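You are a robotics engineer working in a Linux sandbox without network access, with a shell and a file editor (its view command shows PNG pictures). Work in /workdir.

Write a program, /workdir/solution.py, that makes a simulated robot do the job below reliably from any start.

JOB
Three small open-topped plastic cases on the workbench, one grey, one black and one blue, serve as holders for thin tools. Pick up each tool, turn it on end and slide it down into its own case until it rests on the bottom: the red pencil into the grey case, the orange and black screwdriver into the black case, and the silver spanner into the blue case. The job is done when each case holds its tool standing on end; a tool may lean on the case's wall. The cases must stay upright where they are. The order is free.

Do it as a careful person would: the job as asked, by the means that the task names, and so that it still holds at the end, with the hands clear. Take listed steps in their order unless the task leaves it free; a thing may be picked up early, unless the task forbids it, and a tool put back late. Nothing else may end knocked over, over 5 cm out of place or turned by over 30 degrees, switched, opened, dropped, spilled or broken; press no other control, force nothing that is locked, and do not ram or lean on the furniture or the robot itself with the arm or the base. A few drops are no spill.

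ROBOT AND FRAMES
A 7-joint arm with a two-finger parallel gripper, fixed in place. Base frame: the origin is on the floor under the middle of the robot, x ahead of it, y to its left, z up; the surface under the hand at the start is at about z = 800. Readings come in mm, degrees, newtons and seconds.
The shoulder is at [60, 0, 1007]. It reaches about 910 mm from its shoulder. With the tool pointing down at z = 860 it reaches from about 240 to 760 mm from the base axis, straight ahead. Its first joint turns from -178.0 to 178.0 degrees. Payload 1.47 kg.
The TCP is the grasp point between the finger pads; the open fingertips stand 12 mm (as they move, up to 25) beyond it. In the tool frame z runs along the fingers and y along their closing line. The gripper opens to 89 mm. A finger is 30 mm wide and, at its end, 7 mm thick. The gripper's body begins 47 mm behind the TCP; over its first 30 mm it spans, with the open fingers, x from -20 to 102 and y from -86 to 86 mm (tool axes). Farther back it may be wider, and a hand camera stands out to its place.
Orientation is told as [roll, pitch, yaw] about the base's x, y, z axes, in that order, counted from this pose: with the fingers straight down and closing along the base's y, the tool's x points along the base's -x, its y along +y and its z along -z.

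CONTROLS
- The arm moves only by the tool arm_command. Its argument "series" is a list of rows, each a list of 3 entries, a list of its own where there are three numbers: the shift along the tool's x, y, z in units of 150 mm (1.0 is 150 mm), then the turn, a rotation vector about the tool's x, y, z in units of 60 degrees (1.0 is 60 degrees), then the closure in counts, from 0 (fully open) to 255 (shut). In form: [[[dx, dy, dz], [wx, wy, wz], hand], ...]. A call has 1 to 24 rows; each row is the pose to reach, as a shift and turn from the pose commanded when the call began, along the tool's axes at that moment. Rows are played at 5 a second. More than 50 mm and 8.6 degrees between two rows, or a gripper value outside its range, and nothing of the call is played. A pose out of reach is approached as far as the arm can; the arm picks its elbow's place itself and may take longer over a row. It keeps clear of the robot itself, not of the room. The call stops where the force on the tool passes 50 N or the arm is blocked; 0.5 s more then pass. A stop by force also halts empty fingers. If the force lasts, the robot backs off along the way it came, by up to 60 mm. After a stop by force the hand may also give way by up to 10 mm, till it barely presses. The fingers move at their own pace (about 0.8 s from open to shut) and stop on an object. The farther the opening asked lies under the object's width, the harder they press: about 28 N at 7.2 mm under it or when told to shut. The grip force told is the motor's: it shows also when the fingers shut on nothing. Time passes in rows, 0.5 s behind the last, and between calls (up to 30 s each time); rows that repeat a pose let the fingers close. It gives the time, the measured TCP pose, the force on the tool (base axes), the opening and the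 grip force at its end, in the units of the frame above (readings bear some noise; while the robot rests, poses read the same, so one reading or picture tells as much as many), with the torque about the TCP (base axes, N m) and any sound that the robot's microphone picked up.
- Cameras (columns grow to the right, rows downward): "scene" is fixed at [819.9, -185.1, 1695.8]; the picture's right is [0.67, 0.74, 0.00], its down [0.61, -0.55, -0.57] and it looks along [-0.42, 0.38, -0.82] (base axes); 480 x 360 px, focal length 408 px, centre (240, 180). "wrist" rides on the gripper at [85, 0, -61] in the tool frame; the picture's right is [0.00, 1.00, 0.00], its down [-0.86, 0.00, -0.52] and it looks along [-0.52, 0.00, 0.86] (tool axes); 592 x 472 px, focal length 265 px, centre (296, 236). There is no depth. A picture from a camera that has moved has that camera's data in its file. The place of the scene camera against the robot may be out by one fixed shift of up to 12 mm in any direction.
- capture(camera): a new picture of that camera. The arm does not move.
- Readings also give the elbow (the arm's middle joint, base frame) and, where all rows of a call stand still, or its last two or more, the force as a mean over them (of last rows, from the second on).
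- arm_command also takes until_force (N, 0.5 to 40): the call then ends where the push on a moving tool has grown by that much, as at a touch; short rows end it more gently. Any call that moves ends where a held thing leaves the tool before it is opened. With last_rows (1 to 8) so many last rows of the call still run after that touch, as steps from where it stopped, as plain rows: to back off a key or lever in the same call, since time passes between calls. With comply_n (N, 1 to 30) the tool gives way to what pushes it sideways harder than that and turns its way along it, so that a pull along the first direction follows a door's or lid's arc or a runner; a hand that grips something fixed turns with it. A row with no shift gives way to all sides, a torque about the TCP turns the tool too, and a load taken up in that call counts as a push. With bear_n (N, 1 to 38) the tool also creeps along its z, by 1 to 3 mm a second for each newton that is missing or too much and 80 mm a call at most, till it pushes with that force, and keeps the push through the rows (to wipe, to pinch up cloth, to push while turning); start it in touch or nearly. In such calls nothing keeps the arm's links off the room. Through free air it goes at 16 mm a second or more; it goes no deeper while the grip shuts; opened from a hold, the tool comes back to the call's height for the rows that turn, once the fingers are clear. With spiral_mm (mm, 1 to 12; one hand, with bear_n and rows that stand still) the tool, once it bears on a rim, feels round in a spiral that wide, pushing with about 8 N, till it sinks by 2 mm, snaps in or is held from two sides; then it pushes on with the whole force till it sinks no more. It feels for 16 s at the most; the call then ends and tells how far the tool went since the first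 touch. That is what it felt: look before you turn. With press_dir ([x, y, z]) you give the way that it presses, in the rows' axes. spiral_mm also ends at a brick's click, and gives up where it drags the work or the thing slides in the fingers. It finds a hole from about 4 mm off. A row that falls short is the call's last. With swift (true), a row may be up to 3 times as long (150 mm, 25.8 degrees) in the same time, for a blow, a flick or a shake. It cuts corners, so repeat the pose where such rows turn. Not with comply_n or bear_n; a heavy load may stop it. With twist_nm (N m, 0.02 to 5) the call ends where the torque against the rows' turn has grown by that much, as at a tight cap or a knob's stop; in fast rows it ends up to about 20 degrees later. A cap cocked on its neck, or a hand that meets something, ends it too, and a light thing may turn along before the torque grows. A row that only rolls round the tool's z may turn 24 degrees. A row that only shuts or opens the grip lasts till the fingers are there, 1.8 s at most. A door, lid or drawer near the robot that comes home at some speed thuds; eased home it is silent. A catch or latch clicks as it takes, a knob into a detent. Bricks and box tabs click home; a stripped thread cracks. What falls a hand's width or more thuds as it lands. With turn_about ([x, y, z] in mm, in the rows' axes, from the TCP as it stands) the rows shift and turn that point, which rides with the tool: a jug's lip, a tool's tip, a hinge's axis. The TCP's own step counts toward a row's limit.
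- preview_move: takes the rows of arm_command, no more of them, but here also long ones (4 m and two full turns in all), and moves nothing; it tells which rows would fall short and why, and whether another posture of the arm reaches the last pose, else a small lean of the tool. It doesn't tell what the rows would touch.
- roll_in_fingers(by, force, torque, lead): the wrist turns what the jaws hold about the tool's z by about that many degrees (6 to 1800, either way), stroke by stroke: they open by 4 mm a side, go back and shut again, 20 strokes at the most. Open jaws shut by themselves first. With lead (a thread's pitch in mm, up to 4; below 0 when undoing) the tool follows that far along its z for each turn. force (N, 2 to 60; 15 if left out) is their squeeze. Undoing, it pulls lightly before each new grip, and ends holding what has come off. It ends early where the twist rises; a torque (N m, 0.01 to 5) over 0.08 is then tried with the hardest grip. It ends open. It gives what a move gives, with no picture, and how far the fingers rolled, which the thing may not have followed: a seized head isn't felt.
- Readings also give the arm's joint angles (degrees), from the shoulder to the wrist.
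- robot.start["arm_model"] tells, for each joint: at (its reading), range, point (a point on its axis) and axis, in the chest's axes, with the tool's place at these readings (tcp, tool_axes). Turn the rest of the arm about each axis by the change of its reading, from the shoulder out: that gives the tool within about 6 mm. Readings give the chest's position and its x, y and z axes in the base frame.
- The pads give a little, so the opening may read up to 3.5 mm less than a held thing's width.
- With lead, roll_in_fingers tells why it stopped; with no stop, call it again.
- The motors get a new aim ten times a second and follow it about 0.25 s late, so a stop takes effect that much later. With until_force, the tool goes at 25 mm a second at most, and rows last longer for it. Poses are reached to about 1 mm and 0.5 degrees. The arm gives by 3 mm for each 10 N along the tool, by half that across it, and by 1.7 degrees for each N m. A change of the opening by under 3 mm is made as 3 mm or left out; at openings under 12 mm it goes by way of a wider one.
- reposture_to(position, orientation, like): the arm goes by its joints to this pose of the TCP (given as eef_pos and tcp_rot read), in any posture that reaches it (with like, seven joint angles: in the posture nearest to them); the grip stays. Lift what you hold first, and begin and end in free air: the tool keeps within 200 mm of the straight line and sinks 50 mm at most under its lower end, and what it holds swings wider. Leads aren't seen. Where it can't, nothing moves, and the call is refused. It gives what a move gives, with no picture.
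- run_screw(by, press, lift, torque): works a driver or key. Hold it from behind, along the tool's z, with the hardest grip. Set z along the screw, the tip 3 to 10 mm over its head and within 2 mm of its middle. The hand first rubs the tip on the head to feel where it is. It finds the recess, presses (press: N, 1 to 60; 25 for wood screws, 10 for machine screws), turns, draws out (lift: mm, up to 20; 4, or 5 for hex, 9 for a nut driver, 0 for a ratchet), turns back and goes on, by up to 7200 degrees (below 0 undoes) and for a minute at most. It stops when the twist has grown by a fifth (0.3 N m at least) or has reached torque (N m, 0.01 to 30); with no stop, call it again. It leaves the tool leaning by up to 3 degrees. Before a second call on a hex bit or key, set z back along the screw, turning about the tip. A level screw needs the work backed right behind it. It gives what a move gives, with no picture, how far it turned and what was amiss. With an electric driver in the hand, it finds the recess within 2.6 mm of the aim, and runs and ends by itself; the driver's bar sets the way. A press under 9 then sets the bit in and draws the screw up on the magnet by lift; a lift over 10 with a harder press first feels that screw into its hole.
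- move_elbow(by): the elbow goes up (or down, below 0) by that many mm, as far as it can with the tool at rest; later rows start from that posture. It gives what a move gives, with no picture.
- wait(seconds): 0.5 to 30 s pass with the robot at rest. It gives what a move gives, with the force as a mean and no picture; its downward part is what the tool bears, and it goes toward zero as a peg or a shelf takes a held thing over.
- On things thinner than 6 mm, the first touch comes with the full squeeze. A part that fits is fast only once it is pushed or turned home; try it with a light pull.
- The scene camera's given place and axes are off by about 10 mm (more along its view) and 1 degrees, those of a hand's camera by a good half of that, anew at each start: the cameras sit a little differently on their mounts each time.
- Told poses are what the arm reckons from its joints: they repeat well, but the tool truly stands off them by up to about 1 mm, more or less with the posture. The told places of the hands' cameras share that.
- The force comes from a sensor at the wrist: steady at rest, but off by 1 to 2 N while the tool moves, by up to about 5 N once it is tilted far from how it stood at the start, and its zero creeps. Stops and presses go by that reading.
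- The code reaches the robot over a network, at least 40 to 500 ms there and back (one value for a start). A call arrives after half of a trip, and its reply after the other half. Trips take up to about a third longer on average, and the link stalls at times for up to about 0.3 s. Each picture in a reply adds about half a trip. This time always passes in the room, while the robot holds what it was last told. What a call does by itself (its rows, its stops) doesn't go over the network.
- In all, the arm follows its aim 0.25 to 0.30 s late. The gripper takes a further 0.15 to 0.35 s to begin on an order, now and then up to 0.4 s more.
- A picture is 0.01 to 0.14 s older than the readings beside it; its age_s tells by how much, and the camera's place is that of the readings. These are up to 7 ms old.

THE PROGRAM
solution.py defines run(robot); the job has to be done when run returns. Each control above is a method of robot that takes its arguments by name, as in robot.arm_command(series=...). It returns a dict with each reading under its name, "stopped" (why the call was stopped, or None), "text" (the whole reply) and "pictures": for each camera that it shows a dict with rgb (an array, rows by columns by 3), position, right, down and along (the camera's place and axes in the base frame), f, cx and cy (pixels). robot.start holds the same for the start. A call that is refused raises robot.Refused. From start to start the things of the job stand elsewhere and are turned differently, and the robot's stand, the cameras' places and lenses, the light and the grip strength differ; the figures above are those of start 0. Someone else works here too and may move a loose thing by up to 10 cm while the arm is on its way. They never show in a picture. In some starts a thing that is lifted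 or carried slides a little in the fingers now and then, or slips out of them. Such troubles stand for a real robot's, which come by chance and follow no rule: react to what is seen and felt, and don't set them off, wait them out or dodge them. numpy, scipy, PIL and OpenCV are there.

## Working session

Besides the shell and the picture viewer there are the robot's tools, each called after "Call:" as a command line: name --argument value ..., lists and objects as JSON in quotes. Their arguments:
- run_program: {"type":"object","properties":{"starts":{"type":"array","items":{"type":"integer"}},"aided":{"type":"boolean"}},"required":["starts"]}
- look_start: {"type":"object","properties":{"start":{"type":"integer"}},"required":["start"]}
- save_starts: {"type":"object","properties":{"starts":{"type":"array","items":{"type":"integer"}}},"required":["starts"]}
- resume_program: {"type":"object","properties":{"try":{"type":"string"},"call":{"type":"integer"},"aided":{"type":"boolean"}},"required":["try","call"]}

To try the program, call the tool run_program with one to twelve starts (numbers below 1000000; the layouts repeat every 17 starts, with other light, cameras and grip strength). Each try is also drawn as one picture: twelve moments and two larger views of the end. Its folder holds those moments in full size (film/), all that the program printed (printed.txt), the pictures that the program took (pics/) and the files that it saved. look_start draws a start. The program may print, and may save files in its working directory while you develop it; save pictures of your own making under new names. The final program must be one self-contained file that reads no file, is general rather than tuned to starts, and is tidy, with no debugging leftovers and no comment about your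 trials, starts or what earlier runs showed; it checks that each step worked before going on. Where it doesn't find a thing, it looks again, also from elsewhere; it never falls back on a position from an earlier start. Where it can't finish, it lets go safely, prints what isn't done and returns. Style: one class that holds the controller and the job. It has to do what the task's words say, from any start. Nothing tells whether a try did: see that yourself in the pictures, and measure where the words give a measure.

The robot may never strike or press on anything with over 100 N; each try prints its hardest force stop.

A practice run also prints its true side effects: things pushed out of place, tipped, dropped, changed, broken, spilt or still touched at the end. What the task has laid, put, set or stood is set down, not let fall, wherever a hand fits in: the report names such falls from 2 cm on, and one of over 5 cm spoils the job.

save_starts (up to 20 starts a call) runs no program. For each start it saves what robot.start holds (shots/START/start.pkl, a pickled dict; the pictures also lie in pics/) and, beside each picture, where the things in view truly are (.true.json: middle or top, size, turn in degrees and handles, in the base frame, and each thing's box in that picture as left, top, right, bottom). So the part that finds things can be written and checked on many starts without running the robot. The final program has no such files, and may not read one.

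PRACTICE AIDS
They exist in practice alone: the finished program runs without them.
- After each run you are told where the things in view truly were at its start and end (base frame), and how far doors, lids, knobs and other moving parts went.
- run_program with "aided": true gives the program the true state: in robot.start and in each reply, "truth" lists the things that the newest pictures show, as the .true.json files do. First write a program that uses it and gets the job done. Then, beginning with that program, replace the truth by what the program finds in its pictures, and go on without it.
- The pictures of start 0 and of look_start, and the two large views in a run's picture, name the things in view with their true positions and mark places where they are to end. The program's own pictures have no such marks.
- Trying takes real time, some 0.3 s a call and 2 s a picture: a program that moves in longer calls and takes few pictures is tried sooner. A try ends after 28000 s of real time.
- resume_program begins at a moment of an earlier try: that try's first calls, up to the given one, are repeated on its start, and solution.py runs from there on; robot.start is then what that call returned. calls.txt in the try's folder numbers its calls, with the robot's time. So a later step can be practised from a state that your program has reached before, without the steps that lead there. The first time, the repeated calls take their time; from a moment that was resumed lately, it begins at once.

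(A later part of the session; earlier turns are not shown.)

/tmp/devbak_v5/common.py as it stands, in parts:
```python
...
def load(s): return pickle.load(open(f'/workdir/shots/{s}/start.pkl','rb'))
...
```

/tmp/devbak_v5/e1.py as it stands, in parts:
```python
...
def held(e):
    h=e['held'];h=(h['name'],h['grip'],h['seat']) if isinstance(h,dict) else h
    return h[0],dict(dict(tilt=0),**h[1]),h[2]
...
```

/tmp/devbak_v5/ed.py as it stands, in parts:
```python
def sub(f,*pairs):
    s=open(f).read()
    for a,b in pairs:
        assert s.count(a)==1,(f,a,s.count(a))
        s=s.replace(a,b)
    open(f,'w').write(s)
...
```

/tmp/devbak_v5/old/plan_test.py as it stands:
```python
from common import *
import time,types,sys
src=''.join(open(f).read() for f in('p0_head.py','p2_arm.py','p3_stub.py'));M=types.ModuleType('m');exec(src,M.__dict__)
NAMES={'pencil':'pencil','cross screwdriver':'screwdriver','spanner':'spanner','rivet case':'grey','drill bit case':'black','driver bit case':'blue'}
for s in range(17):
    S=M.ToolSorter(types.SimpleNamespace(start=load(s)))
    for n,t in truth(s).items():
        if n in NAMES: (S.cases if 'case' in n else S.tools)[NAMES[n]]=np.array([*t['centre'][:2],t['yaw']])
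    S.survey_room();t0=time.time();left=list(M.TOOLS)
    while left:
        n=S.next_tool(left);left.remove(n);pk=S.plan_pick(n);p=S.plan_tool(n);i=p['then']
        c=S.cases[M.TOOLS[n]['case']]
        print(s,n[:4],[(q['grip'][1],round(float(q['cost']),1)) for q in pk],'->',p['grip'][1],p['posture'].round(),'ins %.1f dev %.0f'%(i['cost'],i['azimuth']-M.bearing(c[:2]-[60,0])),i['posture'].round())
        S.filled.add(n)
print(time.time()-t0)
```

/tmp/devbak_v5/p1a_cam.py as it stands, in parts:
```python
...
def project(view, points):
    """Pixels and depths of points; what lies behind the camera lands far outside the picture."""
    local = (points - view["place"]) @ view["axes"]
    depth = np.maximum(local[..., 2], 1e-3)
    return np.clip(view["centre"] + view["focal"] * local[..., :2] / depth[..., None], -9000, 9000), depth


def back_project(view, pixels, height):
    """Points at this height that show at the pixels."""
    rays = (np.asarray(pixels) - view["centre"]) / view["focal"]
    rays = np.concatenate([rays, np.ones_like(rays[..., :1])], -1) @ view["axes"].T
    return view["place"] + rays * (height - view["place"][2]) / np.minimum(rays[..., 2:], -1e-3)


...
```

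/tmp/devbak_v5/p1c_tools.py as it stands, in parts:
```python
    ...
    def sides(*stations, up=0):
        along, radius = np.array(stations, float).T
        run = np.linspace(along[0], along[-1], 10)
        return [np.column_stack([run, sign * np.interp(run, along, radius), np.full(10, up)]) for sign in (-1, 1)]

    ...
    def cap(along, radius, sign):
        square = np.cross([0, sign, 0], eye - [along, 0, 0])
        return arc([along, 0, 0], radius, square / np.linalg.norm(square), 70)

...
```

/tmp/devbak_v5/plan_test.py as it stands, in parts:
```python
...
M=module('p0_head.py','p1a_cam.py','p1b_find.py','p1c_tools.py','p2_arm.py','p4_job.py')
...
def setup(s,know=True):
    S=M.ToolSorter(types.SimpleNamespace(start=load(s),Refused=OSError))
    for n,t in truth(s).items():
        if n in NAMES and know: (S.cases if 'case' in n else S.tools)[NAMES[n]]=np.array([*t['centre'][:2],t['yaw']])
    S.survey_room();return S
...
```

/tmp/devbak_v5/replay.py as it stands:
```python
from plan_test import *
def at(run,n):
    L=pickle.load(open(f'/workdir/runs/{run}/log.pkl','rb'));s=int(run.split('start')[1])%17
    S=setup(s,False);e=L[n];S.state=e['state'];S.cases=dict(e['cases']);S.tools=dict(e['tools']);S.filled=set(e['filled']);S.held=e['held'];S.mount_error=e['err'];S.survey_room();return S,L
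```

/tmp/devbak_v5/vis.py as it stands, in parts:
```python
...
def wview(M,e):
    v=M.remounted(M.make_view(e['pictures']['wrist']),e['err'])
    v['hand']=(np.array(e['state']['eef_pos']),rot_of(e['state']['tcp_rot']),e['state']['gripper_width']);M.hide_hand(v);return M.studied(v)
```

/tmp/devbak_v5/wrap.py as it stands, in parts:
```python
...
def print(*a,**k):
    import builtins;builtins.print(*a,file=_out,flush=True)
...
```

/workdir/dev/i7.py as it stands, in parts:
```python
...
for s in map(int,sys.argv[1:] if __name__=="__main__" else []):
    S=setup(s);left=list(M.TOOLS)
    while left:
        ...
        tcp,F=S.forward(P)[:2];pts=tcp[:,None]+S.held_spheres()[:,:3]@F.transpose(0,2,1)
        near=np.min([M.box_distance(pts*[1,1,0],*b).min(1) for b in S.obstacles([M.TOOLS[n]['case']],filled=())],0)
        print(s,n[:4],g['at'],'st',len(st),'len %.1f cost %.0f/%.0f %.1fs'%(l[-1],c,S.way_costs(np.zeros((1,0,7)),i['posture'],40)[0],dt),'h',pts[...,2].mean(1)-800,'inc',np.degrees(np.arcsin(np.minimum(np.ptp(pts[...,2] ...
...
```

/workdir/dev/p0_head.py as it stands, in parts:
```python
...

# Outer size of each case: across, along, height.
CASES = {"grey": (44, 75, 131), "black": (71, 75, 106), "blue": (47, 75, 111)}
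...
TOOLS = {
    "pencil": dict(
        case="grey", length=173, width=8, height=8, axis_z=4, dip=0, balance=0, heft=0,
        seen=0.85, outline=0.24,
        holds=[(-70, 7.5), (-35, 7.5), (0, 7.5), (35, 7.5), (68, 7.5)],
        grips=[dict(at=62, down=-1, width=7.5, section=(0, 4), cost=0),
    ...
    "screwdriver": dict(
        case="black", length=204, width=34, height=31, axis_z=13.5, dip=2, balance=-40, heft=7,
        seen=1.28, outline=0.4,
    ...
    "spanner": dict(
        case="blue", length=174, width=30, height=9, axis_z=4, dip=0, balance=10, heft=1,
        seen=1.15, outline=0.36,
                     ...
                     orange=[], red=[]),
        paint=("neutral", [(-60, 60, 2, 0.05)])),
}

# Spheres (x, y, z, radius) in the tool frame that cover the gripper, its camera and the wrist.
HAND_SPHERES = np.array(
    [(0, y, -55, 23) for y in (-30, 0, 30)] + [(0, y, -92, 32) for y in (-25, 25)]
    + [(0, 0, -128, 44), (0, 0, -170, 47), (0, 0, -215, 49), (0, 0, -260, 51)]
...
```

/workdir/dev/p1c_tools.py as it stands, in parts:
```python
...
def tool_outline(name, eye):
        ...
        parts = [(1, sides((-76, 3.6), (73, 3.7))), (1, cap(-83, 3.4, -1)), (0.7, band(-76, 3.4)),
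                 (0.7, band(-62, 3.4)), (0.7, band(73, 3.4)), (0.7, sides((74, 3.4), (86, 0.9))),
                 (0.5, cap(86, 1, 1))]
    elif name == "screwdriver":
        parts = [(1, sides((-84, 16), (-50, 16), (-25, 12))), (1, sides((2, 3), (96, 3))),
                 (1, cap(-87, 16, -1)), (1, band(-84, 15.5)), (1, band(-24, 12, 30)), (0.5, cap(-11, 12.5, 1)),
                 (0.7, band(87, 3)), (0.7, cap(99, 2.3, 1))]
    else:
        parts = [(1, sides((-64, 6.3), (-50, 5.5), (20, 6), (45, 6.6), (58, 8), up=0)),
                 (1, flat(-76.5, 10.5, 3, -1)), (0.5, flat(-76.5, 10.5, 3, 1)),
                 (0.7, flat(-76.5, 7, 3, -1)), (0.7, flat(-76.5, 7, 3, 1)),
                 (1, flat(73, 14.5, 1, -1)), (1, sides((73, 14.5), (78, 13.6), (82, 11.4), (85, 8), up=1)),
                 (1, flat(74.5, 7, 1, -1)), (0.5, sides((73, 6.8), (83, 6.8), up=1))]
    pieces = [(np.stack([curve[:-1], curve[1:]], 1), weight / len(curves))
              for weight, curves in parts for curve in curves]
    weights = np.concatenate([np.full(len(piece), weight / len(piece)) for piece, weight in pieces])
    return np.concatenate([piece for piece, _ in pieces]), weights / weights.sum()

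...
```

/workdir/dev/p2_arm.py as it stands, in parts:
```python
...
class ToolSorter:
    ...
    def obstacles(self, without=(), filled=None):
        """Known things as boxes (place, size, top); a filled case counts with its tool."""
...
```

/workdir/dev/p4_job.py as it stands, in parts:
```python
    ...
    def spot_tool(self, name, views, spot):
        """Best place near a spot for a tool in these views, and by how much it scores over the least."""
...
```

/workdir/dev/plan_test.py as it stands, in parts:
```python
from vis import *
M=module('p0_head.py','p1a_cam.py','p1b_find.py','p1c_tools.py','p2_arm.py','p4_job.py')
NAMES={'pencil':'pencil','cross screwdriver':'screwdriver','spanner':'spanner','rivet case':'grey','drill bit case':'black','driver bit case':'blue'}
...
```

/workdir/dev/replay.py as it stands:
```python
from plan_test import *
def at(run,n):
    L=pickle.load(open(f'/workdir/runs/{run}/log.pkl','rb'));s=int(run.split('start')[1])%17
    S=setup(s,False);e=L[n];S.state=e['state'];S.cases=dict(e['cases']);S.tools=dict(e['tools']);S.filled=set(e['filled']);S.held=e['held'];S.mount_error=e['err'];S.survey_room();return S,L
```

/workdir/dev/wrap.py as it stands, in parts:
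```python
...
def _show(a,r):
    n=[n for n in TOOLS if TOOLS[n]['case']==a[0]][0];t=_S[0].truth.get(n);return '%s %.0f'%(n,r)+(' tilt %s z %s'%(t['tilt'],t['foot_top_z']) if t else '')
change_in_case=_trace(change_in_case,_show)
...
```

Call:
run_program --starts '[142,150,153,159,161,162,163,164,165,166,167,168]' --aided true

```text
start 142: the program ran to its end; ended at 390 s after 189 calls; force stops 0; side effects: none; picture: runs/016_start142/film.png
truly, at the start (base frame, mm): pencil middle [81.0, 512.0, 804.0], turned -98.0 degrees; rivet case middle [639.0, 426.0, 865.0], turned 11.0 degrees; cross screwdriver middle [288.0, 390.0, 815.0], turned -171.0 degrees; drill bit case middle [229.0, 658.0, 853.0], turned 154.0 degrees; spanner middle [527.0, 169.0, 804.0], turned 177.0 degrees; driver bit case middle [398.0, 504.0, 855.0], turned -161.0 degrees
truly, at the end (base frame, mm): pencil middle [646.0, 453.0, 889.0], turned 64.0 degrees; rivet case middle [639.0, 426.0, 865.0], turned 10.0 degrees; cross screwdriver middle [226.0, 681.0, 906.0], turned 104.0 degrees; drill bit case middle [229.0, 658.0, 853.0], turned 154.0 degrees; spanner middle [398.0, 533.0, 890.0], turned 61.0 degrees; driver bit case middle [398.0, 504.0, 855.0], turned -161.0 degrees; feeder jar middle [775.0, 450.0, 886.0], turned -135.0 degrees; feeder jar middle [810.0, 558.0, 886.0], turned -135.0 degrees; feeder jar lid middle [775.0, 450.0, 807.0], turned -135.0 degrees; feeder jar lid middle [810.0, 558.0, 807.0], turned -135.0 degrees

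start 150: the program ran to its end; ended at 301 s after 143 calls; force stops 0; side effects: none; picture: runs/016_start150/film.png
truly, at the start (base frame, mm): pencil middle [269.0, 624.0, 804.0], turned 128.0 degrees; rivet case middle [725.0, 417.0, 865.0], turned 156.0 degrees; cross screwdriver middle [276.0, 498.0, 815.0], turned -52.0 degrees; drill bit case middle [418.0, 572.0, 853.0], turned -124.0 degrees; spanner middle [487.0, 349.0, 804.0], turned 165.0 degrees; driver bit case middle [708.0, 541.0, 855.0], turned -128.0 degrees
truly, at the end (base frame, mm): pencil middle [747.0, 437.0, 890.0], turned -162.0 degrees; rivet case middle [725.0, 417.0, 865.0], turned 156.0 degrees; cross screwdriver middle [445.0, 575.0, 905.0], turned 13.0 degrees; drill bit case middle [418.0, 572.0, 853.0], turned -124.0 degrees; spanner middle [735.0, 534.0, 889.0], turned -175.0 degrees; driver bit case middle [708.0, 541.0, 855.0], turned -128.0 degrees

start 153: the program ran to its end; ended at 286 s after 144 calls; force stops 0; side effects: none; picture: runs/016_start153/film.png
truly, at the start (base frame, mm): pencil middle [508.0, 484.0, 804.0], turned 166.0 degrees; rivet case middle [660.0, -52.0, 865.0], turned -81.0 degrees; cross screwdriver middle [332.0, 336.0, 815.0], turned -38.0 degrees; drill bit case middle [484.0, 170.0, 853.0], turned -84.0 degrees; spanner middle [543.0, -61.0, 804.0], turned 77.0 degrees; driver bit case middle [614.0, 360.0, 855.0], turned -73.0 degrees
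truly, at the end (base frame, mm): pencil middle [684.0, -38.0, 889.0], turned 55.0 degrees; rivet case middle [660.0, -52.0, 865.0], turned -81.0 degrees; cross screwdriver middle [506.0, 154.0, 905.0], turned -33.0 degrees; drill bit case middle [484.0, 170.0, 853.0], turned -84.0 degrees; spanner middle [643.0, 356.0, 890.0], turned 163.0 degrees; driver bit case middle [614.0, 360.0, 855.0], turned -73.0 degrees; feeder jar middle [766.0, -30.0, 886.0], turned 180.0 degrees; feeder jar middle [867.0, 22.0, 886.0], turned 180.0 degrees; feeder jar lid middle [766.0, -30.0, 807.0], turned 180.0 degrees; feeder jar lid middle [867.0, 22.0, 807.0], turned 180.0 degrees

start 159: the program ran to its end; ended at 442 s after 202 calls; force stops 0; side effects: none; picture: runs/016_start159/film.png
truly, at the start (base frame, mm): pencil middle [81.0, 512.0, 804.0], turned -98.0 degrees; rivet case middle [639.0, 426.0, 865.0], turned 11.0 degrees; cross screwdriver middle [288.0, 390.0, 815.0], turned -171.0 degrees; drill bit case middle [229.0, 658.0, 853.0], turned 154.0 degrees; spanner middle [527.0, 169.0, 804.0], turned 177.0 degrees; driver bit case middle [398.0, 504.0, 855.0], turned -161.0 degrees
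truly, at the end (base frame, mm): pencil middle [645.0, 455.0, 889.0], turned -134.0 degrees; rivet case middle [640.0, 426.0, 865.0], turned 10.0 degrees; cross screwdriver middle [222.0, 683.0, 906.0], turned 113.0 degrees; drill bit case middle [229.0, 658.0, 853.0], turned 154.0 degrees; spanner middle [405.0, 530.0, 890.0], turned -103.0 degrees; driver bit case middle [398.0, 504.0, 855.0], turned -161.0 degrees; feeder jar middle [775.0, 450.0, 886.0], turned -135.0 degrees; feeder jar middle [810.0, 558.0, 886.0], turned -135.0 degrees; feeder jar lid middle [775.0, 450.0, 807.0], turned -135.0 degrees; feeder jar lid middle [810.0, 558.0, 807.0], turned -135.0 degrees

start 161: the program ran to its end; ended at 348 s after 176 calls; force stops 0; side effects: none; picture: runs/016_start161/film.png
truly, at the start (base frame, mm): pencil middle [334.0, 336.0, 804.0], turned -56.0 degrees; rivet case middle [650.0, -153.0, 865.0], turned -35.0 degrees; cross screwdriver middle [383.0, 153.0, 815.0], turned 40.0 degrees; drill bit case middle [642.0, 320.0, 853.0], turned 12.0 degrees; spanner middle [528.0, -19.0, 804.0], turned -76.0 degrees; driver bit case middle [581.0, 183.0, 855.0], turned -121.0 degrees
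truly, at the end (base frame, mm): pencil middle [643.0, -182.0, 890.0], turned -75.0 degrees; rivet case middle [650.0, -154.0, 865.0], turned -36.0 degrees; cross screwdriver middle [672.0, 304.0, 905.0], turned -24.0 degrees; drill bit case middle [642.0, 320.0, 853.0], turned 12.0 degrees; spanner middle [610.0, 184.0, 889.0], turned 178.0 degrees; driver bit case middle [581.0, 183.0, 855.0], turned -121.0 degrees; feeder jar middle [766.0, -130.0, 886.0], turned 180.0 degrees; feeder jar middle [867.0, -78.0, 886.0], turned 180.0 degrees; feeder jar lid middle [766.0, -130.0, 807.0], turned 180.0 degrees; feeder jar lid middle [867.0, -78.0, 807.0], turned 180.0 degrees

start 162: the program ran to its end; ended at 709 s after 322 calls; force stops 0; side effects: none; picture: runs/016_start162/film.png
truly, at the start (base frame, mm): pencil middle [351.0, 408.0, 804.0], turned 81.0 degrees; rivet case middle [795.0, 284.0, 865.0], turned 94.0 degrees; cross screwdriver middle [431.0, 285.0, 815.0], turned -130.0 degrees; drill bit case middle [619.0, 530.0, 853.0], turned -81.0 degrees; spanner middle [573.0, 277.0, 804.0], turned -100.0 degrees; driver bit case middle [701.0, 359.0, 855.0], turned 69.0 degrees
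truly, at the end (base frame, mm): pencil middle [826.0, 276.0, 889.0], turned 128.0 degrees; rivet case middle [798.0, 283.0, 865.0], turned 96.0 degrees; cross screwdriver middle [637.0, 551.0, 905.0], turned 49.0 degrees; drill bit case middle [619.0, 531.0, 853.0], turned -81.0 degrees; spanner middle [613.0, 201.0, 812.0], turned -143.0 degrees; driver bit case middle [701.0, 359.0, 855.0], turned 69.0 degrees

start 163: the program ran to its end; ended at 280 s after 129 calls; force stops 0; side effects: none; picture: runs/016_start163/film.png
truly, at the start (base frame, mm): pencil middle [308.0, 451.0, 804.0], turned -125.0 degrees; rivet case middle [769.0, 375.0, 865.0], turned 68.0 degrees; cross screwdriver middle [343.0, 303.0, 815.0], turned 167.0 degrees; drill bit case middle [472.0, 634.0, 853.0], turned -61.0 degrees; spanner middle [556.0, 387.0, 804.0], turned -80.0 degrees; driver bit case middle [389.0, 557.0, 855.0], turned 55.0 degrees
truly, at the end (base frame, mm): pencil middle [799.0, 375.0, 890.0], turned 30.0 degrees; rivet case middle [770.0, 375.0, 865.0], turned 68.0 degrees; cross screwdriver middle [483.0, 661.0, 905.0], turned 75.0 degrees; drill bit case middle [472.0, 634.0, 853.0], turned -61.0 degrees; spanner middle [377.0, 582.0, 890.0], turned -73.0 degrees; driver bit case middle [389.0, 557.0, 855.0], turned 55.0 degrees; feeder jar middle [881.0, 415.0, 886.0], turned -135.0 degrees; feeder jar middle [916.0, 523.0, 886.0], turned -135.0 degrees; feeder jar lid middle [881.0, 415.0, 807.0], turned -135.0 degrees; feeder jar lid middle [916.0, 523.0, 807.0], turned -135.0 degrees

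start 164: the program ran to its end; ended at 278 s after 124 calls; force stops 0; side effects: none; picture: runs/016_start164/film.png
truly, at the start (base frame, mm): pencil middle [498.0, 320.0, 804.0], turned -119.0 degrees; rivet case middle [701.0, -96.0, 865.0], turned 148.0 degrees; cross screwdriver middle [426.0, 101.0, 815.0], turned -92.0 degrees; drill bit case middle [572.0, 121.0, 853.0], turned -154.0 degrees; spanner middle [529.0, -47.0, 804.0], turned -94.0 degrees; driver bit case middle [670.0, 300.0, 855.0], turned -71.0 degrees
truly, at the end (base frame, mm): pencil middle [724.0, -81.0, 889.0], turned 19.0 degrees; rivet case middle [701.0, -96.0, 865.0], turned 148.0 degrees; cross screwdriver middle [597.0, 111.0, 906.0], turned -18.0 degrees; drill bit case middle [572.0, 121.0, 853.0], turned -154.0 degrees; spanner middle [700.0, 299.0, 890.0], turned -18.0 degrees; driver bit case middle [670.0, 300.0, 855.0], turned -71.0 degrees; feeder jar middle [816.0, -80.0, 886.0], turned 180.0 degrees; feeder jar lid middle [816.0, -80.0, 807.0], turned 180.0 degrees; feeder jar middle [917.0, -28.0, 886.0], turned 180.0 degrees; feeder jar lid middle [917.0, -28.0, 807.0], turned 180.0 degrees; sandpaper middle [645.0, -393.0, 801.0], its own corners [[724.0, -368.0, 800.0], [632.0, -311.0, 800.0], [566.0, -418.0, 800.0], [658.0, -474.0, 800.0]], 100% lying open

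start 165: the program ran to its end; ended at 330 s after 149 calls; force stops 0; side effects: none; picture: runs/016_start165/film.png
truly, at the start (base frame, mm): pencil middle [333.0, 506.0, 804.0], turned 70.0 degrees; rivet case middle [664.0, 194.0, 865.0], turned -140.0 degrees; cross screwdriver middle [562.0, 312.0, 815.0], turned -25.0 degrees; drill bit case middle [486.0, 480.0, 853.0], turned -35.0 degrees; spanner middle [532.0, 123.0, 804.0], turned 142.0 degrees; driver bit case middle [626.0, 442.0, 855.0], turned 95.0 degrees
truly, at the end (base frame, mm): pencil middle [690.0, 180.0, 890.0], turned -179.0 degrees; rivet case middle [664.0, 194.0, 865.0], turned -141.0 degrees; cross screwdriver middle [512.0, 486.0, 906.0], turned 7.0 degrees; drill bit case middle [486.0, 480.0, 853.0], turned -35.0 degrees; spanner middle [650.0, 456.0, 889.0], turned -126.0 degrees; driver bit case middle [626.0, 442.0, 855.0], turned 95.0 degrees; feeder jar middle [846.0, 379.0, 886.0], turned -135.0 degrees; feeder jar middle [880.0, 487.0, 886.0], turned -135.0 degrees; feeder jar lid middle [846.0, 379.0, 807.0], turned -135.0 degrees; feeder jar lid middle [880.0, 487.0, 807.0], turned -135.0 degrees

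start 166: the program ran to its end; ended at 305 s after 141 calls; force stops 0; side effects: none; picture: runs/016_start166/film.png
truly, at the start (base frame, mm): pencil middle [210.0, 620.0, 804.0], turned -15.0 degrees; rivet case middle [634.0, 338.0, 865.0], turned -27.0 degrees; cross screwdriver middle [411.0, 414.0, 815.0], turned -25.0 degrees; drill bit case middle [421.0, 751.0, 853.0], turned -166.0 degrees; spanner middle [482.0, 272.0, 804.0], turned -121.0 degrees; driver bit case middle [474.0, 539.0, 855.0], turned -29.0 degrees
truly, at the end (base frame, mm): pencil middle [656.0, 357.0, 890.0], turned 16.0 degrees; rivet case middle [634.0, 338.0, 865.0], turned -28.0 degrees; cross screwdriver middle [435.0, 768.0, 906.0], turned 42.0 degrees; drill bit case middle [421.0, 751.0, 853.0], turned -166.0 degrees; spanner middle [498.0, 552.0, 890.0], turned -148.0 degrees; driver bit case middle [474.0, 539.0, 855.0], turned -29.0 degrees; feeder jar middle [846.0, 521.0, 886.0], turned -135.0 degrees

start 167: the program ran to its end; ended at 376 s after 199 calls; force stops 0; side effects: none; picture: runs/016_start167/film.png
truly, at the start (base frame, mm): pencil middle [269.0, 624.0, 804.0], turned 128.0 degrees; rivet case middle [725.0, 417.0, 865.0], turned 156.0 degrees; cross screwdriver middle [276.0, 498.0, 815.0], turned -52.0 degrees; drill bit case middle [418.0, 572.0, 853.0], turned -124.0 degrees; spanner middle [487.0, 349.0, 804.0], turned 165.0 degrees; driver bit case middle [708.0, 541.0, 855.0], turned -128.0 degrees
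truly, at the end (base frame, mm): pencil middle [724.0, 389.0, 889.0], turned 107.0 degrees; rivet case middle [725.0, 417.0, 865.0], turned 156.0 degrees; cross screwdriver middle [442.0, 576.0, 906.0], turned 17.0 degrees; drill bit case middle [418.0, 572.0, 853.0], turned -124.0 degrees; spanner middle [737.0, 534.0, 890.0], turned -169.0 degrees; driver bit case middle [708.0, 541.0, 855.0], turned -128.0 degrees; orange bar clamp sliding jaw middle [852.0, -318.0, 1148.0], slid to -0.3 (shut 576.0, open -131.0)
truly, parts that move: orange bar clamp sliding jaw slides from 576 (shut) to -131 (open) mm: -0.3 at the start, -0.3 to -0.3 on the way, -0.3 at the end

start 168: the program ran to its end; ended at 392 s after 178 calls; force stops 0; side effects: none; picture: runs/016_start168/film.png
truly, at the start (base frame, mm): pencil middle [279.0, 622.0, 804.0], turned 22.0 degrees; rivet case middle [713.0, 354.0, 865.0], turned 96.0 degrees; cross screwdriver middle [390.0, 413.0, 815.0], turned -148.0 degrees; drill bit case middle [409.0, 725.0, 853.0], turned 89.0 degrees; spanner middle [577.0, 356.0, 804.0], turned 123.0 degrees; driver bit case middle [528.0, 629.0, 855.0], turned 178.0 degrees
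truly, at the end (base frame, mm): pencil middle [740.0, 369.0, 890.0], turned -125.0 degrees; rivet case middle [714.0, 354.0, 865.0], turned 96.0 degrees; cross screwdriver middle [386.0, 752.0, 904.0], turned 122.0 degrees; drill bit case middle [409.0, 726.0, 853.0], turned 89.0 degrees; spanner middle [540.0, 657.0, 889.0], turned -143.0 degrees; driver bit case middle [528.0, 629.0, 855.0], turned 178.0 degrees; feeder jar middle [881.0, 556.0, 886.0], turned -135.0 degrees; sandpaper middle [981.0, 214.0, 801.0], its own corners [[1019.0, 287.0, 800.0], [914.0, 262.0, 800.0], [943.0, 141.0, 800.0], [1048.0, 166.0, 800.0]], 100% lying open
```

```bash
cd /workdir/dev; python summ2.py 016
```

```text
== 016_start142 time 390.0 calls 189 scre:1935/80 span:459/79 penc:205/89 feet ['6.0', '4.9', '2.8'] grips ['penc-62', 'penc62', 'scre30', 'span43']
    69 see_seat trace_held spanner 43 seat [ 4.1 24.1 19.4] 0.70 err [-0.2 0.1 -3. ] tilt 97 w 18.2
    71 see_seat trace_held spanner 43 seat [ 3.2 24.1 19.3] 0.54 err [-1. 0.2 -3.4] tilt 90 w 18.2
    ! 102 reposture_to 220.9 ['follow', '<genexpr>', 'travel'] ['stopped: the held thing left the tool; the commanded pose is now the measured one']
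   Setback with the pencil: it slipped out of the fingers.
    ! 124 arm_command 262.8 ['rise', 'stow', 'attempt'] ['stopped in row 6: the held thing left the tool; the commanded pose is now the measured one']
   Setback with the pencil: it slipped out of the fingers.
    ! 146 arm_command 305.8 ['rise', 'stow', 'attempt'] ['stopped in row 7: the held thing left the tool; the commanded pose is now the measured one']
   Setback with the pencil: it slipped out of the fingers.
== 016_start150 time 300.5 calls 143 span:662/76 penc:198/83 scre:1917/78 feet ['1.5', '6.8', '6.0'] grips ['penc-62', 'scre30', 'span-46']
   Setback with the spanner: the fingers did not reach the bench.
    83 see_seat trace_held pencil -62 seat [11.6 22.2 -2.2] 0.60 err [11.8 0.6 -1.3] tilt 0 w 7.7
    85 see_seat trace_held pencil -62 seat [11.6 22.2 -3.7] 0.63 err [12.3 0.9 -3. ] tilt 0 w 7.7
== 016_start153 time 286.2 calls 144 scre:1736/76 span:419/79 penc:151/82 feet ['6.8', '2.6', '3.5'] grips ['penc62', 'scre30', 'span-46']
    ! 64 arm_command 130.8 ['rise', 'stow', 'attempt'] ['stopped in row 5: the held thing left the tool; the commanded pose is now the measured one']
   Setback with the spanner: it slipped out of the fingers.
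== 016_start159 time 440.9 calls 202 scre:1772/79 span:349/81 penc:182/82 feet ['6.1', '2.0', '6.4'] grips ['penc-62', 'scre30', 'span-46', 'span43']
   Setback with the screwdriver: the fingers missed it.
    ! 86 reposture_to 194.7 ['follow', '<genexpr>', 'travel'] ['stopped: the held thing left the tool; the commanded pose is now the measured one']
   Setback with the spanner: it slipped out of the fingers.
    ! 106 reposture_to 236.7 ['follow', '<genexpr>', 'travel'] ['stopped: the held thing left the tool; the commanded pose is now the measured one']
   Setback with the spanner: it slipped out of the fingers.
    ! 126 arm_command 278.3 ['rise', 'stow', 'attempt'] ['stopped in row 4: the held thing left the tool; the commanded pose is now the measured one']
   Setback with the spanner: it slipped out of the fingers.
== 016_start161 time 347.5 calls 176 scre:1710/102 span:304/83 penc:241/84 feet ['8.2', '3.0', '5.2'] grips ['penc62', 'scre30', 'span-46']
    14 survey find_tool pencil err [ 9.2 -15.8 -0.6] 0.76
    ! 34 reposture_to 75.8 ['follow', '<genexpr>', 'travel'] ['stopped: the held thing left the tool; the commanded pose is now the measured one']
   Setback with the screwdriver: it slipped out of the fingers.
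    54 see_seat trace_held screwdriver 30 seat [ 2.1 10.4 -0.1] 0.87 err [ 2.4 1. -7.2] tilt 164 w 6.0
    60 see_seat trace_held screwdriver 30 seat [2.5 9. 2.7] 0.97 err [ 2.3 0.9 -10.6] tilt 92 w 6.0
    ! 136 arm_command 274.2 ['rise', 'stow', 'attempt'] ['stopped in row 7: the held thing left the tool; the commanded pose is now the measured one']
   Setback with the pencil: it slipped out of the fingers.
== 016_start162 time 708.6 calls 322 scre:1671/78 penc:127/81 feet ['5.7', '7.5'] grips ['penc-62', 'scre30', 'span-46']
    ! 67 arm_command 172.2 ['rise', 'stow', 'attempt'] ['stopped in row 6: the held thing left the tool; the commanded pose is now the measured one']
   Setback with the pencil: it slipped out of the fingers.
    ! 87 arm_command 215.5 ['rise', 'stow', 'attempt'] ['stopped in row 7: the held thing left the tool; the commanded pose is now the measured one']
   Setback with the pencil: it slipped out of the fingers.
    ! 106 arm_command 257.1 ['rise', 'stow', 'attempt'] ['stopped in row 7: the held thing left the tool; the commanded pose is now the measured one']
   Setback with the pencil: it slipped out of the fingers.
    ! 125 arm_command 299.8 ['rise', 'stow', 'attempt'] ['stopped in row 7: the held thing left the tool; the commanded pose is now the measured one']
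   Setback with the pencil: it slipped out of the fingers.
    ! 184 arm_command 430.7 ['rise', 'stow', 'attempt'] ['stopped in row 5: the held thing left the tool; the commanded pose is now the measured one']
   Setback with the spanner: it slipped out of the fingers.
    ! 207 reposture_to 477.2 ['follow', '<genexpr>', 'travel'] ['stopped: the held thing left the tool; the commanded pose is now the measured one']
   Setback with the spanner: it slipped out of the fingers.
    ! 234 reposture_to 532.9 ['follow', '<genexpr>', 'travel'] ['stopped: the held thing left the tool; the commanded pose is now the measured one']
   Setback with the spanner: it slipped out of the fingers.
    245 <lambda> find_tool spanner err [ 403.7 -298.8 8.8] 0.60
    261 <lambda> find_tool spanner err [ 15.9 7.1 -177. ] 0.64
    274 <lambda> find_tool spanner err [-176.1 432.3 6.4] 0.54
   Setback with the spanner: it was not found on the bench.
    286 <lambda> find_tool spanner err [ 23.3 1.4 -174.6] 0.79
    300 <lambda> find_tool spanner err [ 15.1 6.4 -177. ] 0.63
    314 <lambda> find_tool spanner err [ 8.3 9.5 177.2] 0.52
   Setback with the spanner: it was not found on the bench.
   The spanner is NOT in the blue case.
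== 016_start163 time 279.2 calls 129 scre:1575/81 span:457/78 penc:199/83 feet ['8.4', '4.5', '7.0'] grips ['penc62', 'scre30', 'span-46']
== 016_start164 time 277.3 calls 124 scre:1674/79 span:432/80 penc:192/81 feet ['6.1', '4.6', '5.3'] grips ['penc62', 'scre30', 'span43']
    18 seek_tool spot_tool pencil err [-13.2 -26. 179.8] 0.25
    66 see_seat trace_held spanner 43 seat [-2.7 32.1 34. ] 0.64 err [-6.8 0.8 3.2] tilt 34 w 18.8
    70 see_seat trace_held spanner 43 seat [ 5.2 33.1 37.5] 0.74 err [-0.5 1. 0. ] tilt 93 w 18.8
    72 see_seat trace_held spanner 43 seat [ 5.7 33.1 37. ] 0.67 err [-0.2 1.3 -0.7] tilt 90 w 18.8
== 016_start165 time 329.4 calls 149 scre:1710/79 penc:223/84 span:606/76 feet ['8.4', '7.5', '3.5'] grips ['penc-62', 'scre52', 'span-46', 'span43']
    105 see_seat trace_held spanner 43 seat [-1.9 15. 24.1] 0.42 err [-13.7 1. -28.9] tilt 41 w 19.3
   Setback with the spanner: it does not sit in the fingers as it should.
== 016_start166 time 304.4 calls 141 scre:1803/81 span:404/81 penc:230/83 feet ['6.8', '2.3', '3.2'] grips ['penc62', 'scre30', 'span-46']
    ! 30 arm_command 71.0 ['rise', 'stow', 'attempt'] ['stopped in row 5: the held thing left the tool; the commanded pose is now the measured one']
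   Setback with the screwdriver: it slipped out of the fingers.
== 016_start167 time 375.9 calls 199 span:604/81 penc:21/84 scre:1611/81 feet ['1.8', '7.5', '7.0'] grips ['penc-62', 'scre30', 'span-46']
    63 see_seat trace_held pencil -62 seat [24. 20.8 -4.1] 0.55 err [25. 0.1 -4.4] tilt 1 w 7.6
   Setback with the pencil: it was gripped at the wrong place.
    86 see_seat trace_held pencil -62 seat [ 2. 22. -0.3] 0.51 err [ 2.2 0.1 -0.5] tilt 0 w 7.6
   Setback with the pencil: it does not stand in its case.
    113 <lambda> find_tool pencil err [-426.6 545.4 -63.6] 0.47
    123 <lambda> find_tool pencil err [-515. 543.7 -67. ] 0.42
    132 <lambda> find_tool pencil err [-476.5 153.2 17.2] 0.16
   Setback with the pencil: it was not found on the bench.
    176 <lambda> find_tool pencil err [-428. 543.9 -62.8] 0.47
    185 <lambda> find_tool pencil err [-519.6 539.9 -67.8] 0.43
    196 <lambda> find_tool pencil err [-787.4 -327.2 70.4] 0.13
   Setback with the pencil: it was not found on the bench.
   The pencil is NOT in the grey case.
== 016_start168 time 391.8 calls 178 scre:1222/107 span:649/80 penc:419/84 feet ['8.6', '2.5', '7.3'] grips ['penc-62', 'scre30', 'span-46']
    23 pick trace_tool screwdriver err [-43.3 13.2 -1.1] 0.20
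   Setback with the screwdriver: it is no longer where it lay.
    ! 44 arm_command 100.4 ['rise', 'stow', 'attempt'] ['stopped in row 7: the held thing left the tool; the commanded pose is now the measured one']
   Setback with the screwdriver: it slipped out of the fingers.
    64 see_seat trace_held screwdriver 30 seat [ 0.8 13.9 -2.9] 0.78 err [ 1.7 -0.5 -5.1] tilt 173 w 6.0
    66 see_seat trace_held screwdriver 30 seat [ 3. 11.8 -0.8] 0.84 err [ 4. -0.1 -6.9] tilt 173 w 6.0
    72 see_seat trace_held screwdriver 30 seat [ 2.5 11.6 -0.5] 0.96 err [ 4.3 0.1 -5.6] tilt 96 w 6.0
    ! 140 arm_command 308.3 ['rise', 'stow', 'attempt'] ['stopped in row 6: the held thing left the tool; the commanded pose is now the measured one']
   Setback with the pencil: it slipped out of the fingers.
    159 see_seat trace_held pencil -62 seat [ 2.8 19.7 0.4] 1.06 err [ 5.1 0.4 -3. ] tilt 3 w 7.6
```

```bash
cd /workdir/dev; sed -n '/! 234/,$p' ../runs/016_start162/dev.txt | cut -c1-150 | head -50; cat > i9.py <<'E'
from replay import *
import cv2
L=pickle.load(open('/workdir/runs/016_start162/log.pkl','rb'))
ims=[]
for e in L[235:]:
    if e['pictures'] and 'wrist' in e['pictures'] and 'spanner' in e['truth'] and 'look_at' in e['stack']:
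        ims.append(e['pictures']['wrist']['rgb'][...,::-1]);print(e['n'],e['truth']['spanner'])
cv2.imwrite('/workdir/view/a.png',np.vstack([np.hstack(ims[:2]),np.hstack(ims[2:4])]))
E
export OMP_NUM_THREADS=1 OPENBLAS_NUM_THREADS=1; python i9.py | cut -c1-300 | head -4
```

```text
   ! 234 reposture_to 532.9 ['follow', '<genexpr>', 'travel'] ['stopped: the held thing left the tool; the commanded pose is now the measured one']
Setback with the spanner: it slipped out of the fingers.
   239 seek_case find_case blue err [-2.9 -0.3  0.7] 0.86
   242 seek_tool spot_tool spanner err [ 7.1 -3.1  6.7] -0.28
   244 seek_tool spot_tool spanner err [2.1 0.8 2.6] -0.11
   245 <lambda> find_tool spanner err [ 403.7 -298.8    8.8] 0.60
   248 seek_tool spot_tool spanner err [-172.9  446.    -1.5] -0.35
   251 seek_tool spot_tool spanner err [-185.3  437.2   14.3] -0.48
   261 <lambda> find_tool spanner err [  15.9    7.1 -177. ] 0.64
   263 seek_tool spot_tool spanner err [ 6.3 -3.4  4.5] -0.23
   265 seek_tool spot_tool spanner err [ 5.6 -0.   3.6] -0.19
   274 <lambda> find_tool spanner err [-176.1  432.3    6.4] 0.54
   277 seek_tool spot_tool spanner err [-174.9  448.9   -1.5] -0.41
   279 seek_tool spot_tool spanner err [-172.1  444.6   -1.6] -0.29
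Setback with the spanner: it was not found on the bench.
   285 seek_case find_case blue err [-1.7  1.3 -2.6] 0.80
   286 <lambda> find_tool spanner err [  23.3    1.4 -174.6] 0.79
   288 seek_tool spot_tool spanner err [ 5.7 -2.8  4.6] -0.21
   290 seek_tool spot_tool spanner err [  3.2   2.4 177.2] -0.21
   300 <lambda> find_tool spanner err [  15.1    6.4 -177. ] 0.63
   302 seek_tool spot_tool spanner err [ 6.  -1.2  4.1] -0.15
   305 seek_tool spot_tool spanner err [  2.6   1.6 177.5] -0.15
   314 <lambda> find_tool spanner err [  8.3   9.5 177.2] 0.52
   317 seek_tool spot_tool spanner err [ 7.1 -3.4  4.6] -0.21
   319 seek_tool spot_tool spanner err [  3.1   1.7 177.3] -0.27
Setback with the spanner: it was not found on the bench.
The pencil stands in the grey case.
The screwdriver stands in the black case.
The spanner is NOT in the blue case.
time 708.6 calls 322 cpu 129.221653646
239 {'name': 'spanner', 'centre': [613.0, 201.0, 812.0], 'size': [174.0, 30.0, 9.0], 'yaw': -143.0, 'tilt': 90, 'foot_top_z': [794.0, 830.0], 'handles': [[612.0, 201.0, 813.0]]}
242 {'name': 'spanner', 'centre': [613.0, 201.0, 812.0], 'size': [174.0, 30.0, 9.0], 'yaw': -143.0, 'tilt': 90, 'foot_top_z': [794.0, 830.0], 'handles': [[612.0, 201.0, 813.0]]}
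244 {'name': 'spanner', 'centre': [613.0, 201.0, 812.0], 'size': [174.0, 30.0, 9.0], 'yaw': -143.0, 'tilt': 90, 'foot_top_z': [794.0, 830.0], 'handles': [[612.0, 201.0, 813.0]]}
248 {'name': 'spanner', 'centre': [613.0, 201.0, 812.0], 'size': [174.0, 30.0, 9.0], 'yaw': -143.0, 'tilt': 90, 'foot_top_z': [794.0, 830.0], 'handles': [[612.0, 201.0, 813.0]]}
```

View /workdir/view/a.png

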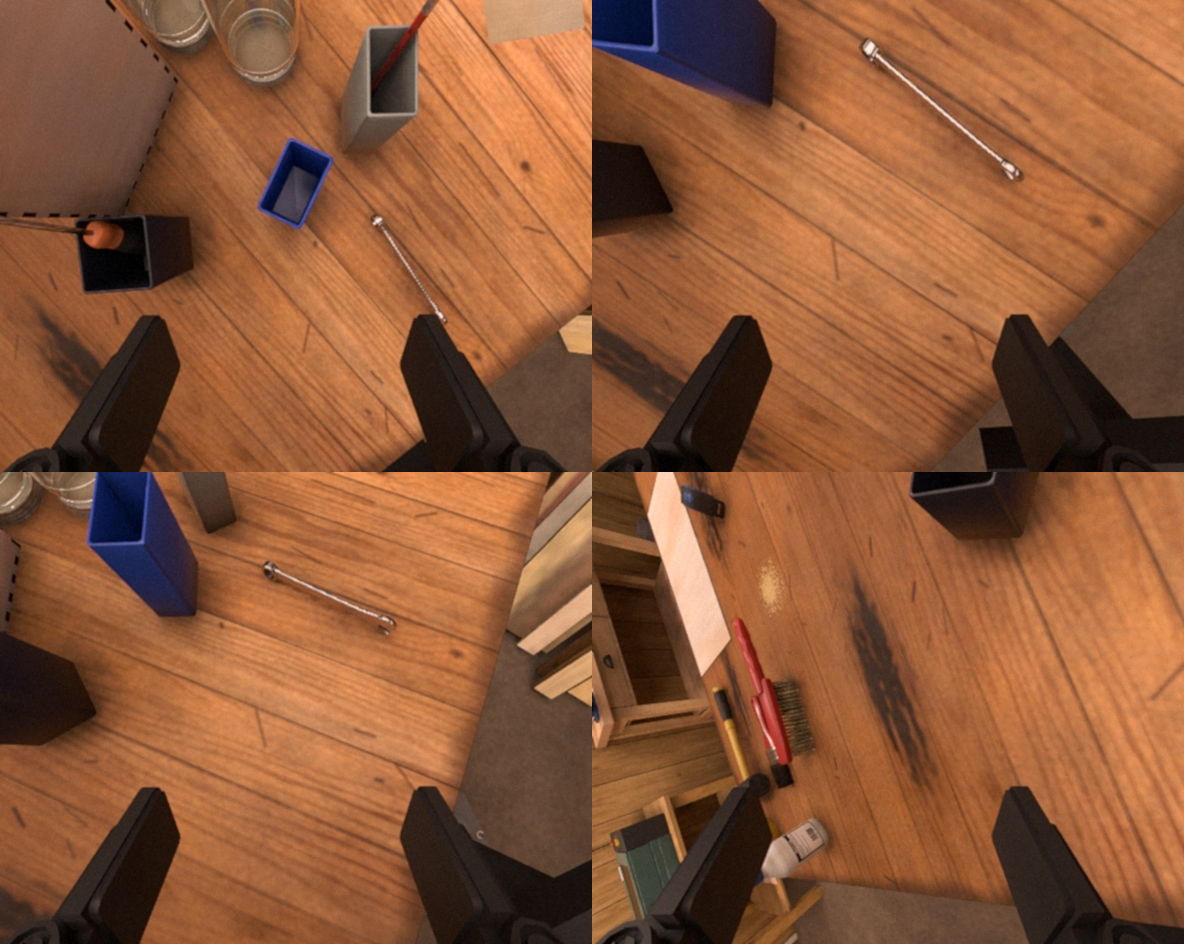

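```bash
cd /workdir/dev; grep -n 'TOOLS' p2_arm.py p4_job.py | grep -v 'TOOLS\[' ; grep -n '"case"\]' p*.py | grep -v aided | cut -c1-140; cat vis.py | head -30
```

```text
p2_arm.py:168:        for name, tool in TOOLS.items():
p2_arm.py:451:                 + self.risk(postures, self.obstacles(filled=TOOLS), self.spread, 70)
p4_job.py:65:        for name in TOOLS:
p4_job.py:71:        for names, known, seek in ((CASES, self.cases, self.seek_case), (TOOLS, self.tools, self.seek_tool)):
p4_job.py:128:                    for other in TOOLS.keys() - self.filled - {name}:
p4_job.py:352:                waiting = [name for name in TOOLS if name not in self.filled]
p4_job.py:359:        for name, tool in TOOLS.items():
p2_arm.py:169:            case = tool["case"]
p2_arm.py:368:        foot = np.array([*self.cases[TOOLS[name]["case"]][:2], BENCH + height])
p2_arm.py:373:        case = TOOLS[name]["case"]
p2_arm.py:380:        case = TOOLS[name]["case"]
p2_arm.py:392:        case = TOOLS[name]["case"]
p2_arm.py:426:        known = [name for name in names if name in self.tools and TOOLS[name]["case"] in self.cases]
p4_job.py:161:        case = TOOLS[name]["case"]
p4_job.py:237:        case = TOOLS[self.held[0]]["case"]
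p4_job.py:264:        rim = CASES[TOOLS[self.held[0]]["case"]][2]
p4_job.py:281:        lack = BENCH + CASES[TOOLS[name]["case"]][2] + 2 - lowest
p4_job.py:293:        case = TOOLS[name]["case"]
p4_job.py:326:        held, spot, case = self.held, self.position[:2], self.cases.get(TOOLS[name]["case"])
from common import *
import types,glob,time,sys,os
def module(*files):
    M=types.ModuleType('m');exec(compile(''.join(open('/workdir/dev/'+f).read() for f in files),'src','exec'),M.__dict__);return M
def logs(pat='00[567]*'):
    for d in sorted(glob.glob('/workdir/runs/'+pat)):
        if os.path.exists(d+'/log.pkl'): yield d.split('/')[-1],pickle.load(open(d+'/log.pkl','rb'))
def wrist(L): return [e for e in L if e['pictures'] and 'wrist' in e['pictures']]
def cal(M,name,L):
    f='/workdir/dev/cal.pkl';C=pickle.load(open(f,'rb')) if os.path.exists(f) else {}
    if name not in C:
        W=wrist(L);C[name]=M.calibrate([M.make_view(w['pictures']['wrist']) for w in W[:1]+[w for w in W[1:] if w['state']['eef_pos'][2]>1000 and w['state']['gripper_width']>50][:8]])[0];pickle.dump(C,open(f,'wb'))
    return C[name]
def prep(M,v):
    v['light']=np.log(np.float32(v['rgb']).mean(-1)+12);v['colours']=M.colour_maps(v);v['edges']=[M.edge_field(v,b) for b in (2.,1.)];return v
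def view(M,e,err,full=True):
    v=M.remounted(M.make_view(e['pictures']['wrist']),err)
    M.hide_hand(v,np.array(e['state']['eef_pos']),rot_of(e['state']['tcp_rot']),e['state']['gripper_width'])
    return prep(M,v) if full else v
def tplace(t): return np.array([*t['centre'][:2],t['yaw']],float)
def first_truth(L):
    T={}
    for e in L:
        for n,t in e['truth'].items(): T.setdefault(n,t)
    return T
def wview(M,e):
    v=M.remounted(M.make_view(e['pictures']['wrist']),e['err'])
    v['hand']=(np.array(e['state']['eef_pos']),rot_of(e['state']['tcp_rot']),e['state']['gripper_width']);M.hide_hand(v);return M.studied(v)
```

```bash
cd /workdir/dev; cat > j1.py <<'E'
from ed import *
import re
for f in ('p2_arm.py','p4_job.py'):
    s=open(f).read()
    s=s.replace('TOOLS[name]["case"]','CASE_OF[name]').replace('TOOLS[self.held[0]]["case"]','CASE_OF[self.held[0]]')
    open(f,'w').write(s)
sub('p2_arm.py',('''        for name, tool in TOOLS.items():
            case = tool["case"]
''','''        for name, case in CASE_OF.items():
            tool = TOOLS[name]
'''),('self.obstacles(filled=TOOLS)','self.obstacles(filled=CASE_OF)'))
sub('p4_job.py',('        for name in TOOLS:\n','        for name in CASE_OF:\n'),('(TOOLS, self.tools, self.seek_tool)','(CASE_OF, self.tools, self.seek_tool)'),
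('TOOLS.keys()','CASE_OF.keys()'),('[name for name in TOOLS if','[name for name in CASE_OF if'),
('''        for name, tool in TOOLS.items():
            print(f"The {name} {'stands' if name in self.filled else 'is NOT'} in the {tool['case']} case.")''',
'''        for name, case in CASE_OF.items():
            print(f"The {name} {'stands' if name in self.filled else 'is NOT'} in the {case} case.")'''))
sub('p0_head.py',('case="grey", ',''),('case="black", ',''),('case="blue", ',''),
('# Outer size of each case','CASE_OF = {"pencil": "grey", "screwdriver": "black", "spanner": "blue"}\n\n# Outer size of each case'),
('''        paint=("neutral", [(-60, 60, 2, 0.05)])),
''','''        paint=("neutral", [(-60, 60, 2, 0.05)])),
    "spanner on edge": dict(
        length=174, width=12, axis_z=14, dip=0, seen=1.15,
        pattern=dict(neutral=[(-87, -68, 5, 5, 1), (-68, 64, 3.2, 3.2, 1), (64, 86, 4.5, 4.5, 1)],
                     orange=[], red=[])),
'''))
sub('p1c_tools.py',('''    else:
        parts = [(1, sides((-64, 6.3)''','''    elif name == "spanner on edge":
        half = 2.2 + 4 * abs(eye[1]) / np.hypot(eye[1], eye[2])
        parts = [(2, sides((-64, half), (60, half))), (0.5, cap(-82, 5, -1)), (0.5, cap(82, 4, 1))]
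    else:
        parts = [(1, sides((-64, 6.3)'''))
E
python j1.py; sed -i "s/TOOLS\[n\]\['case'\]/CASE_OF[n]/g; s/for n in TOOLS if/for n in CASE_OF if/" wrap.py; sed -i "s/M.TOOLS\[n\]\['case'\]/M.CASE_OF[n]/g; s/list(M.TOOLS)/list(M.CASE_OF)/" plan_test.py i7.py i8.py d7.py d8.py
cat > j2.py <<'E'
from replay import *
import sys
np.set_printoptions(precision=1,suppress=True,linewidth=200)
for run in sys.argv[1:]:
    L=pickle.load(open(f'/workdir/runs/{run}/log.pkl','rb'));S=setup(0,False);T=None;out=[]
    for e in L:
        T=e['truth'].get('spanner',T)
        if e['pictures'] and 'wrist' in e['pictures'] and 'seek_tool' in e['stack'] and 'look_at' in e['stack']:
            if run.endswith('162') and e['n']<235: continue
            v=wview(M,e);S.cases=e['cases'];spot=M.back_project(v,v['centre']+[0,-55],800)[:2]
            p,s=S.spot_tool('spanner on edge',[v],spot);p2,s2=S.spot_tool('spanner',[v],spot)
            if p is None: continue
            d=np.linalg.norm(p[:2]-T['centre'][:2]);out.append('%d d%.0f t%d %.2f/%.2f'%(e['n'],d,T['tilt'],s,s2))
    print(run,' | '.join(out),flush=True)
E
export OMP_NUM_THREADS=1 OPENBLAS_NUM_THREADS=1; (python j2.py 016_start162 015_start159 016_start164 016_start168 > /tmp/a.txt & python j2.py 015_start155 015_start153 016_start167 016_start159 > /tmp/b.txt; wait); cat /tmp/a.txt /tmp/b.txt
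```

```text
016_start162 242 d3 t90 0.48/-0.28 | 244 d4 t90 0.52/-0.12 | 248 d447 t90 -0.30/-0.35 | 263 d3 t90 0.69/-0.23 | 265 d4 t90 0.94/-0.21 | 279 d443 t90 -0.25/-0.31 | 288 d3 t90 0.80/-0.21 | 290 d14 t90 0.49/-0.15 | 302 d3 t90 1.04/-0.15 | 305 d15 t90 0.42/-0.22 | 317 d3 t90 0.68/-0.21 | 319 d6 t90 0.43/-0.20
015_start159 17 d378 t1 -0.00/-1.15 | 40 d573 t1 -0.02/-0.44 | 75 d7 t1 0.13/0.75 | 133 d734 t79 0.08/-0.16 | 147 d186 t79 -0.28/-0.44 | 191 d394 t79 0.06/-1.15 | 208 d648 t79 -0.02/-1.15 | 211 d647 t79 0.05/-0.23 | 241 d639 t79 -0.06/-0.45 | 276 d405 t79 0.32/-0.27 | 291 d648 t79 0.05/-0.35 | 294 d646 t79 0.04/-0.26 | 320 d642 t79 -0.16/-1.15
016_start164 53 d5 t1 0.12/0.83
016_start168 32 d10 t1 0.42/0.53 | 53 d10 t1 0.36/0.63 | 90 d10 t1 0.20/0.88 | 129 d203 t80 -0.24/-1.15 | 147 d210 t80 -0.16/-1.15
015_start155 18 d37 t1 -0.08/-0.47 | 54 d8 t1 0.13/0.89 | 73 d7 t1 0.11/0.89 | 110 d37 t80 0.04/-0.41 | 136 d795 t80 0.15/-0.14
015_start153 16 d374 t1 0.08/-0.41 | 57 d6 t1 0.20/0.91 | 81 d262 t1 -0.11/-0.47 | 88 d259 t1 -0.11/-0.46
016_start167 18 d5 t1 0.18/0.69 | 71 d425 t81 -0.02/-0.43 | 74 d423 t81 -0.04/-0.36 | 140 d428 t81 -0.16/-0.45
016_start159 17 d383 t1 -0.03/-0.53 | 35 d476 t1 -0.24/-0.48 | 37 d477 t1 -0.02/-0.57 | 72 d7 t1 0.13/0.76 | 93 d8 t1 0.09/0.84 | 113 d1 t1 0.09/0.76 | 133 d5 t1 0.20/0.83
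```

```bash
cd /workdir/dev; grep -n "stands_in_case\|seek_case find" ../runs/016_start167/dev.txt | cut -c1-140 | head; cat > j3.py <<'E'
from replay import *
import cv2
L=pickle.load(open('/workdir/runs/016_start167/log.pkl','rb'))
ims=[]
for e in L[66:112]:
    if e['pictures'] and 'wrist' in e['pictures'] and ('seek_case' in e['stack'] or 'stands_in_case' in e['stack']):
        v=wview(M,e);c=M.project(v,np.array([*e['cases']['grey'][:2],931]))[0].astype(int)
        im=cv2.copyMakeBorder(v['rgb'],200,200,200,200,0)[c[1]+80:c[1]+320,c[0]+80:c[0]+320,::-1];ims.append(cv2.resize(im,None,fx=2.5,fy=2.5));print(e['n'])
cv2.imwrite('/workdir/view/a.png',np.hstack(ims[:2]))
E
export OMP_NUM_THREADS=1 OPENBLAS_NUM_THREADS=1; python j3.py; grep -h "change_in_case" ../runs/01[2-6]*/dev.txt | awk '{print $4,$5,($7>60&&$7<120)?"in":"out"}' | sort -k1,1 -k2,2n | awk '{a[$1" "$3]=a[$1" "$3]" "$2} END{for(k in a) print k, substr(a[k],1,150)}'
```

```text
14:   15 seek_case find_case blue err [1.7 0.4 1. ] 0.76
24:   47 stands_in_case find_case blue err [ 2.4  0.2 -1.7] 0.73
25:   47 stands_in_case change_in_case spanner 604 tilt 81 z [804.0, 977.0]
26:   49 seek_case find_case grey err [ 1.1 -2.4 -0.4] 0.79
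32:   69 seek_case find_case grey err [ 3.6 -0.  -0.7] 0.79
42:   107 stands_in_case find_case grey err [ 3.8 -0.  -0.8] 0.76
43:   107 stands_in_case change_in_case pencil 21 tilt 84 z [803.0, 975.0]
45:   112 seek_case find_case grey err [ 3.4  0.3 -1.3] 0.77
50:   137 seek_case find_case black err [-1.  -0.9  0.4] 0.88
60:   173 stands_in_case find_case black err [-0.8 -1.8 -2.2] 0.77
69
107
spanner out  0 14
pencil out  0 0 434
pencil in  21 95 101 102 103 103 107 112 115 119 122 123 124 127 141 146 149 150 151 153 160 164 166 168 173 181 182 191 192 198 199 201 201 205 217 223 224 227
screwdriver in  1079 1222 1384 1466 1472 1497 1561 1575 1579 1595 1597 1608 1611 1652 1660 1665 1671 1674 1692 1709 1710 1710 1710 1716 1724 1732 1735 1736 1745 1748
spanner in  162 218 254 291 292 304 318 324 328 329 344 349 352 353 361 374 375 379 387 388 404 404 405 408 419 432 433 434 445 457 459 459 466 469 486 487 487 5
screwdriver out  2 3 26 844
```

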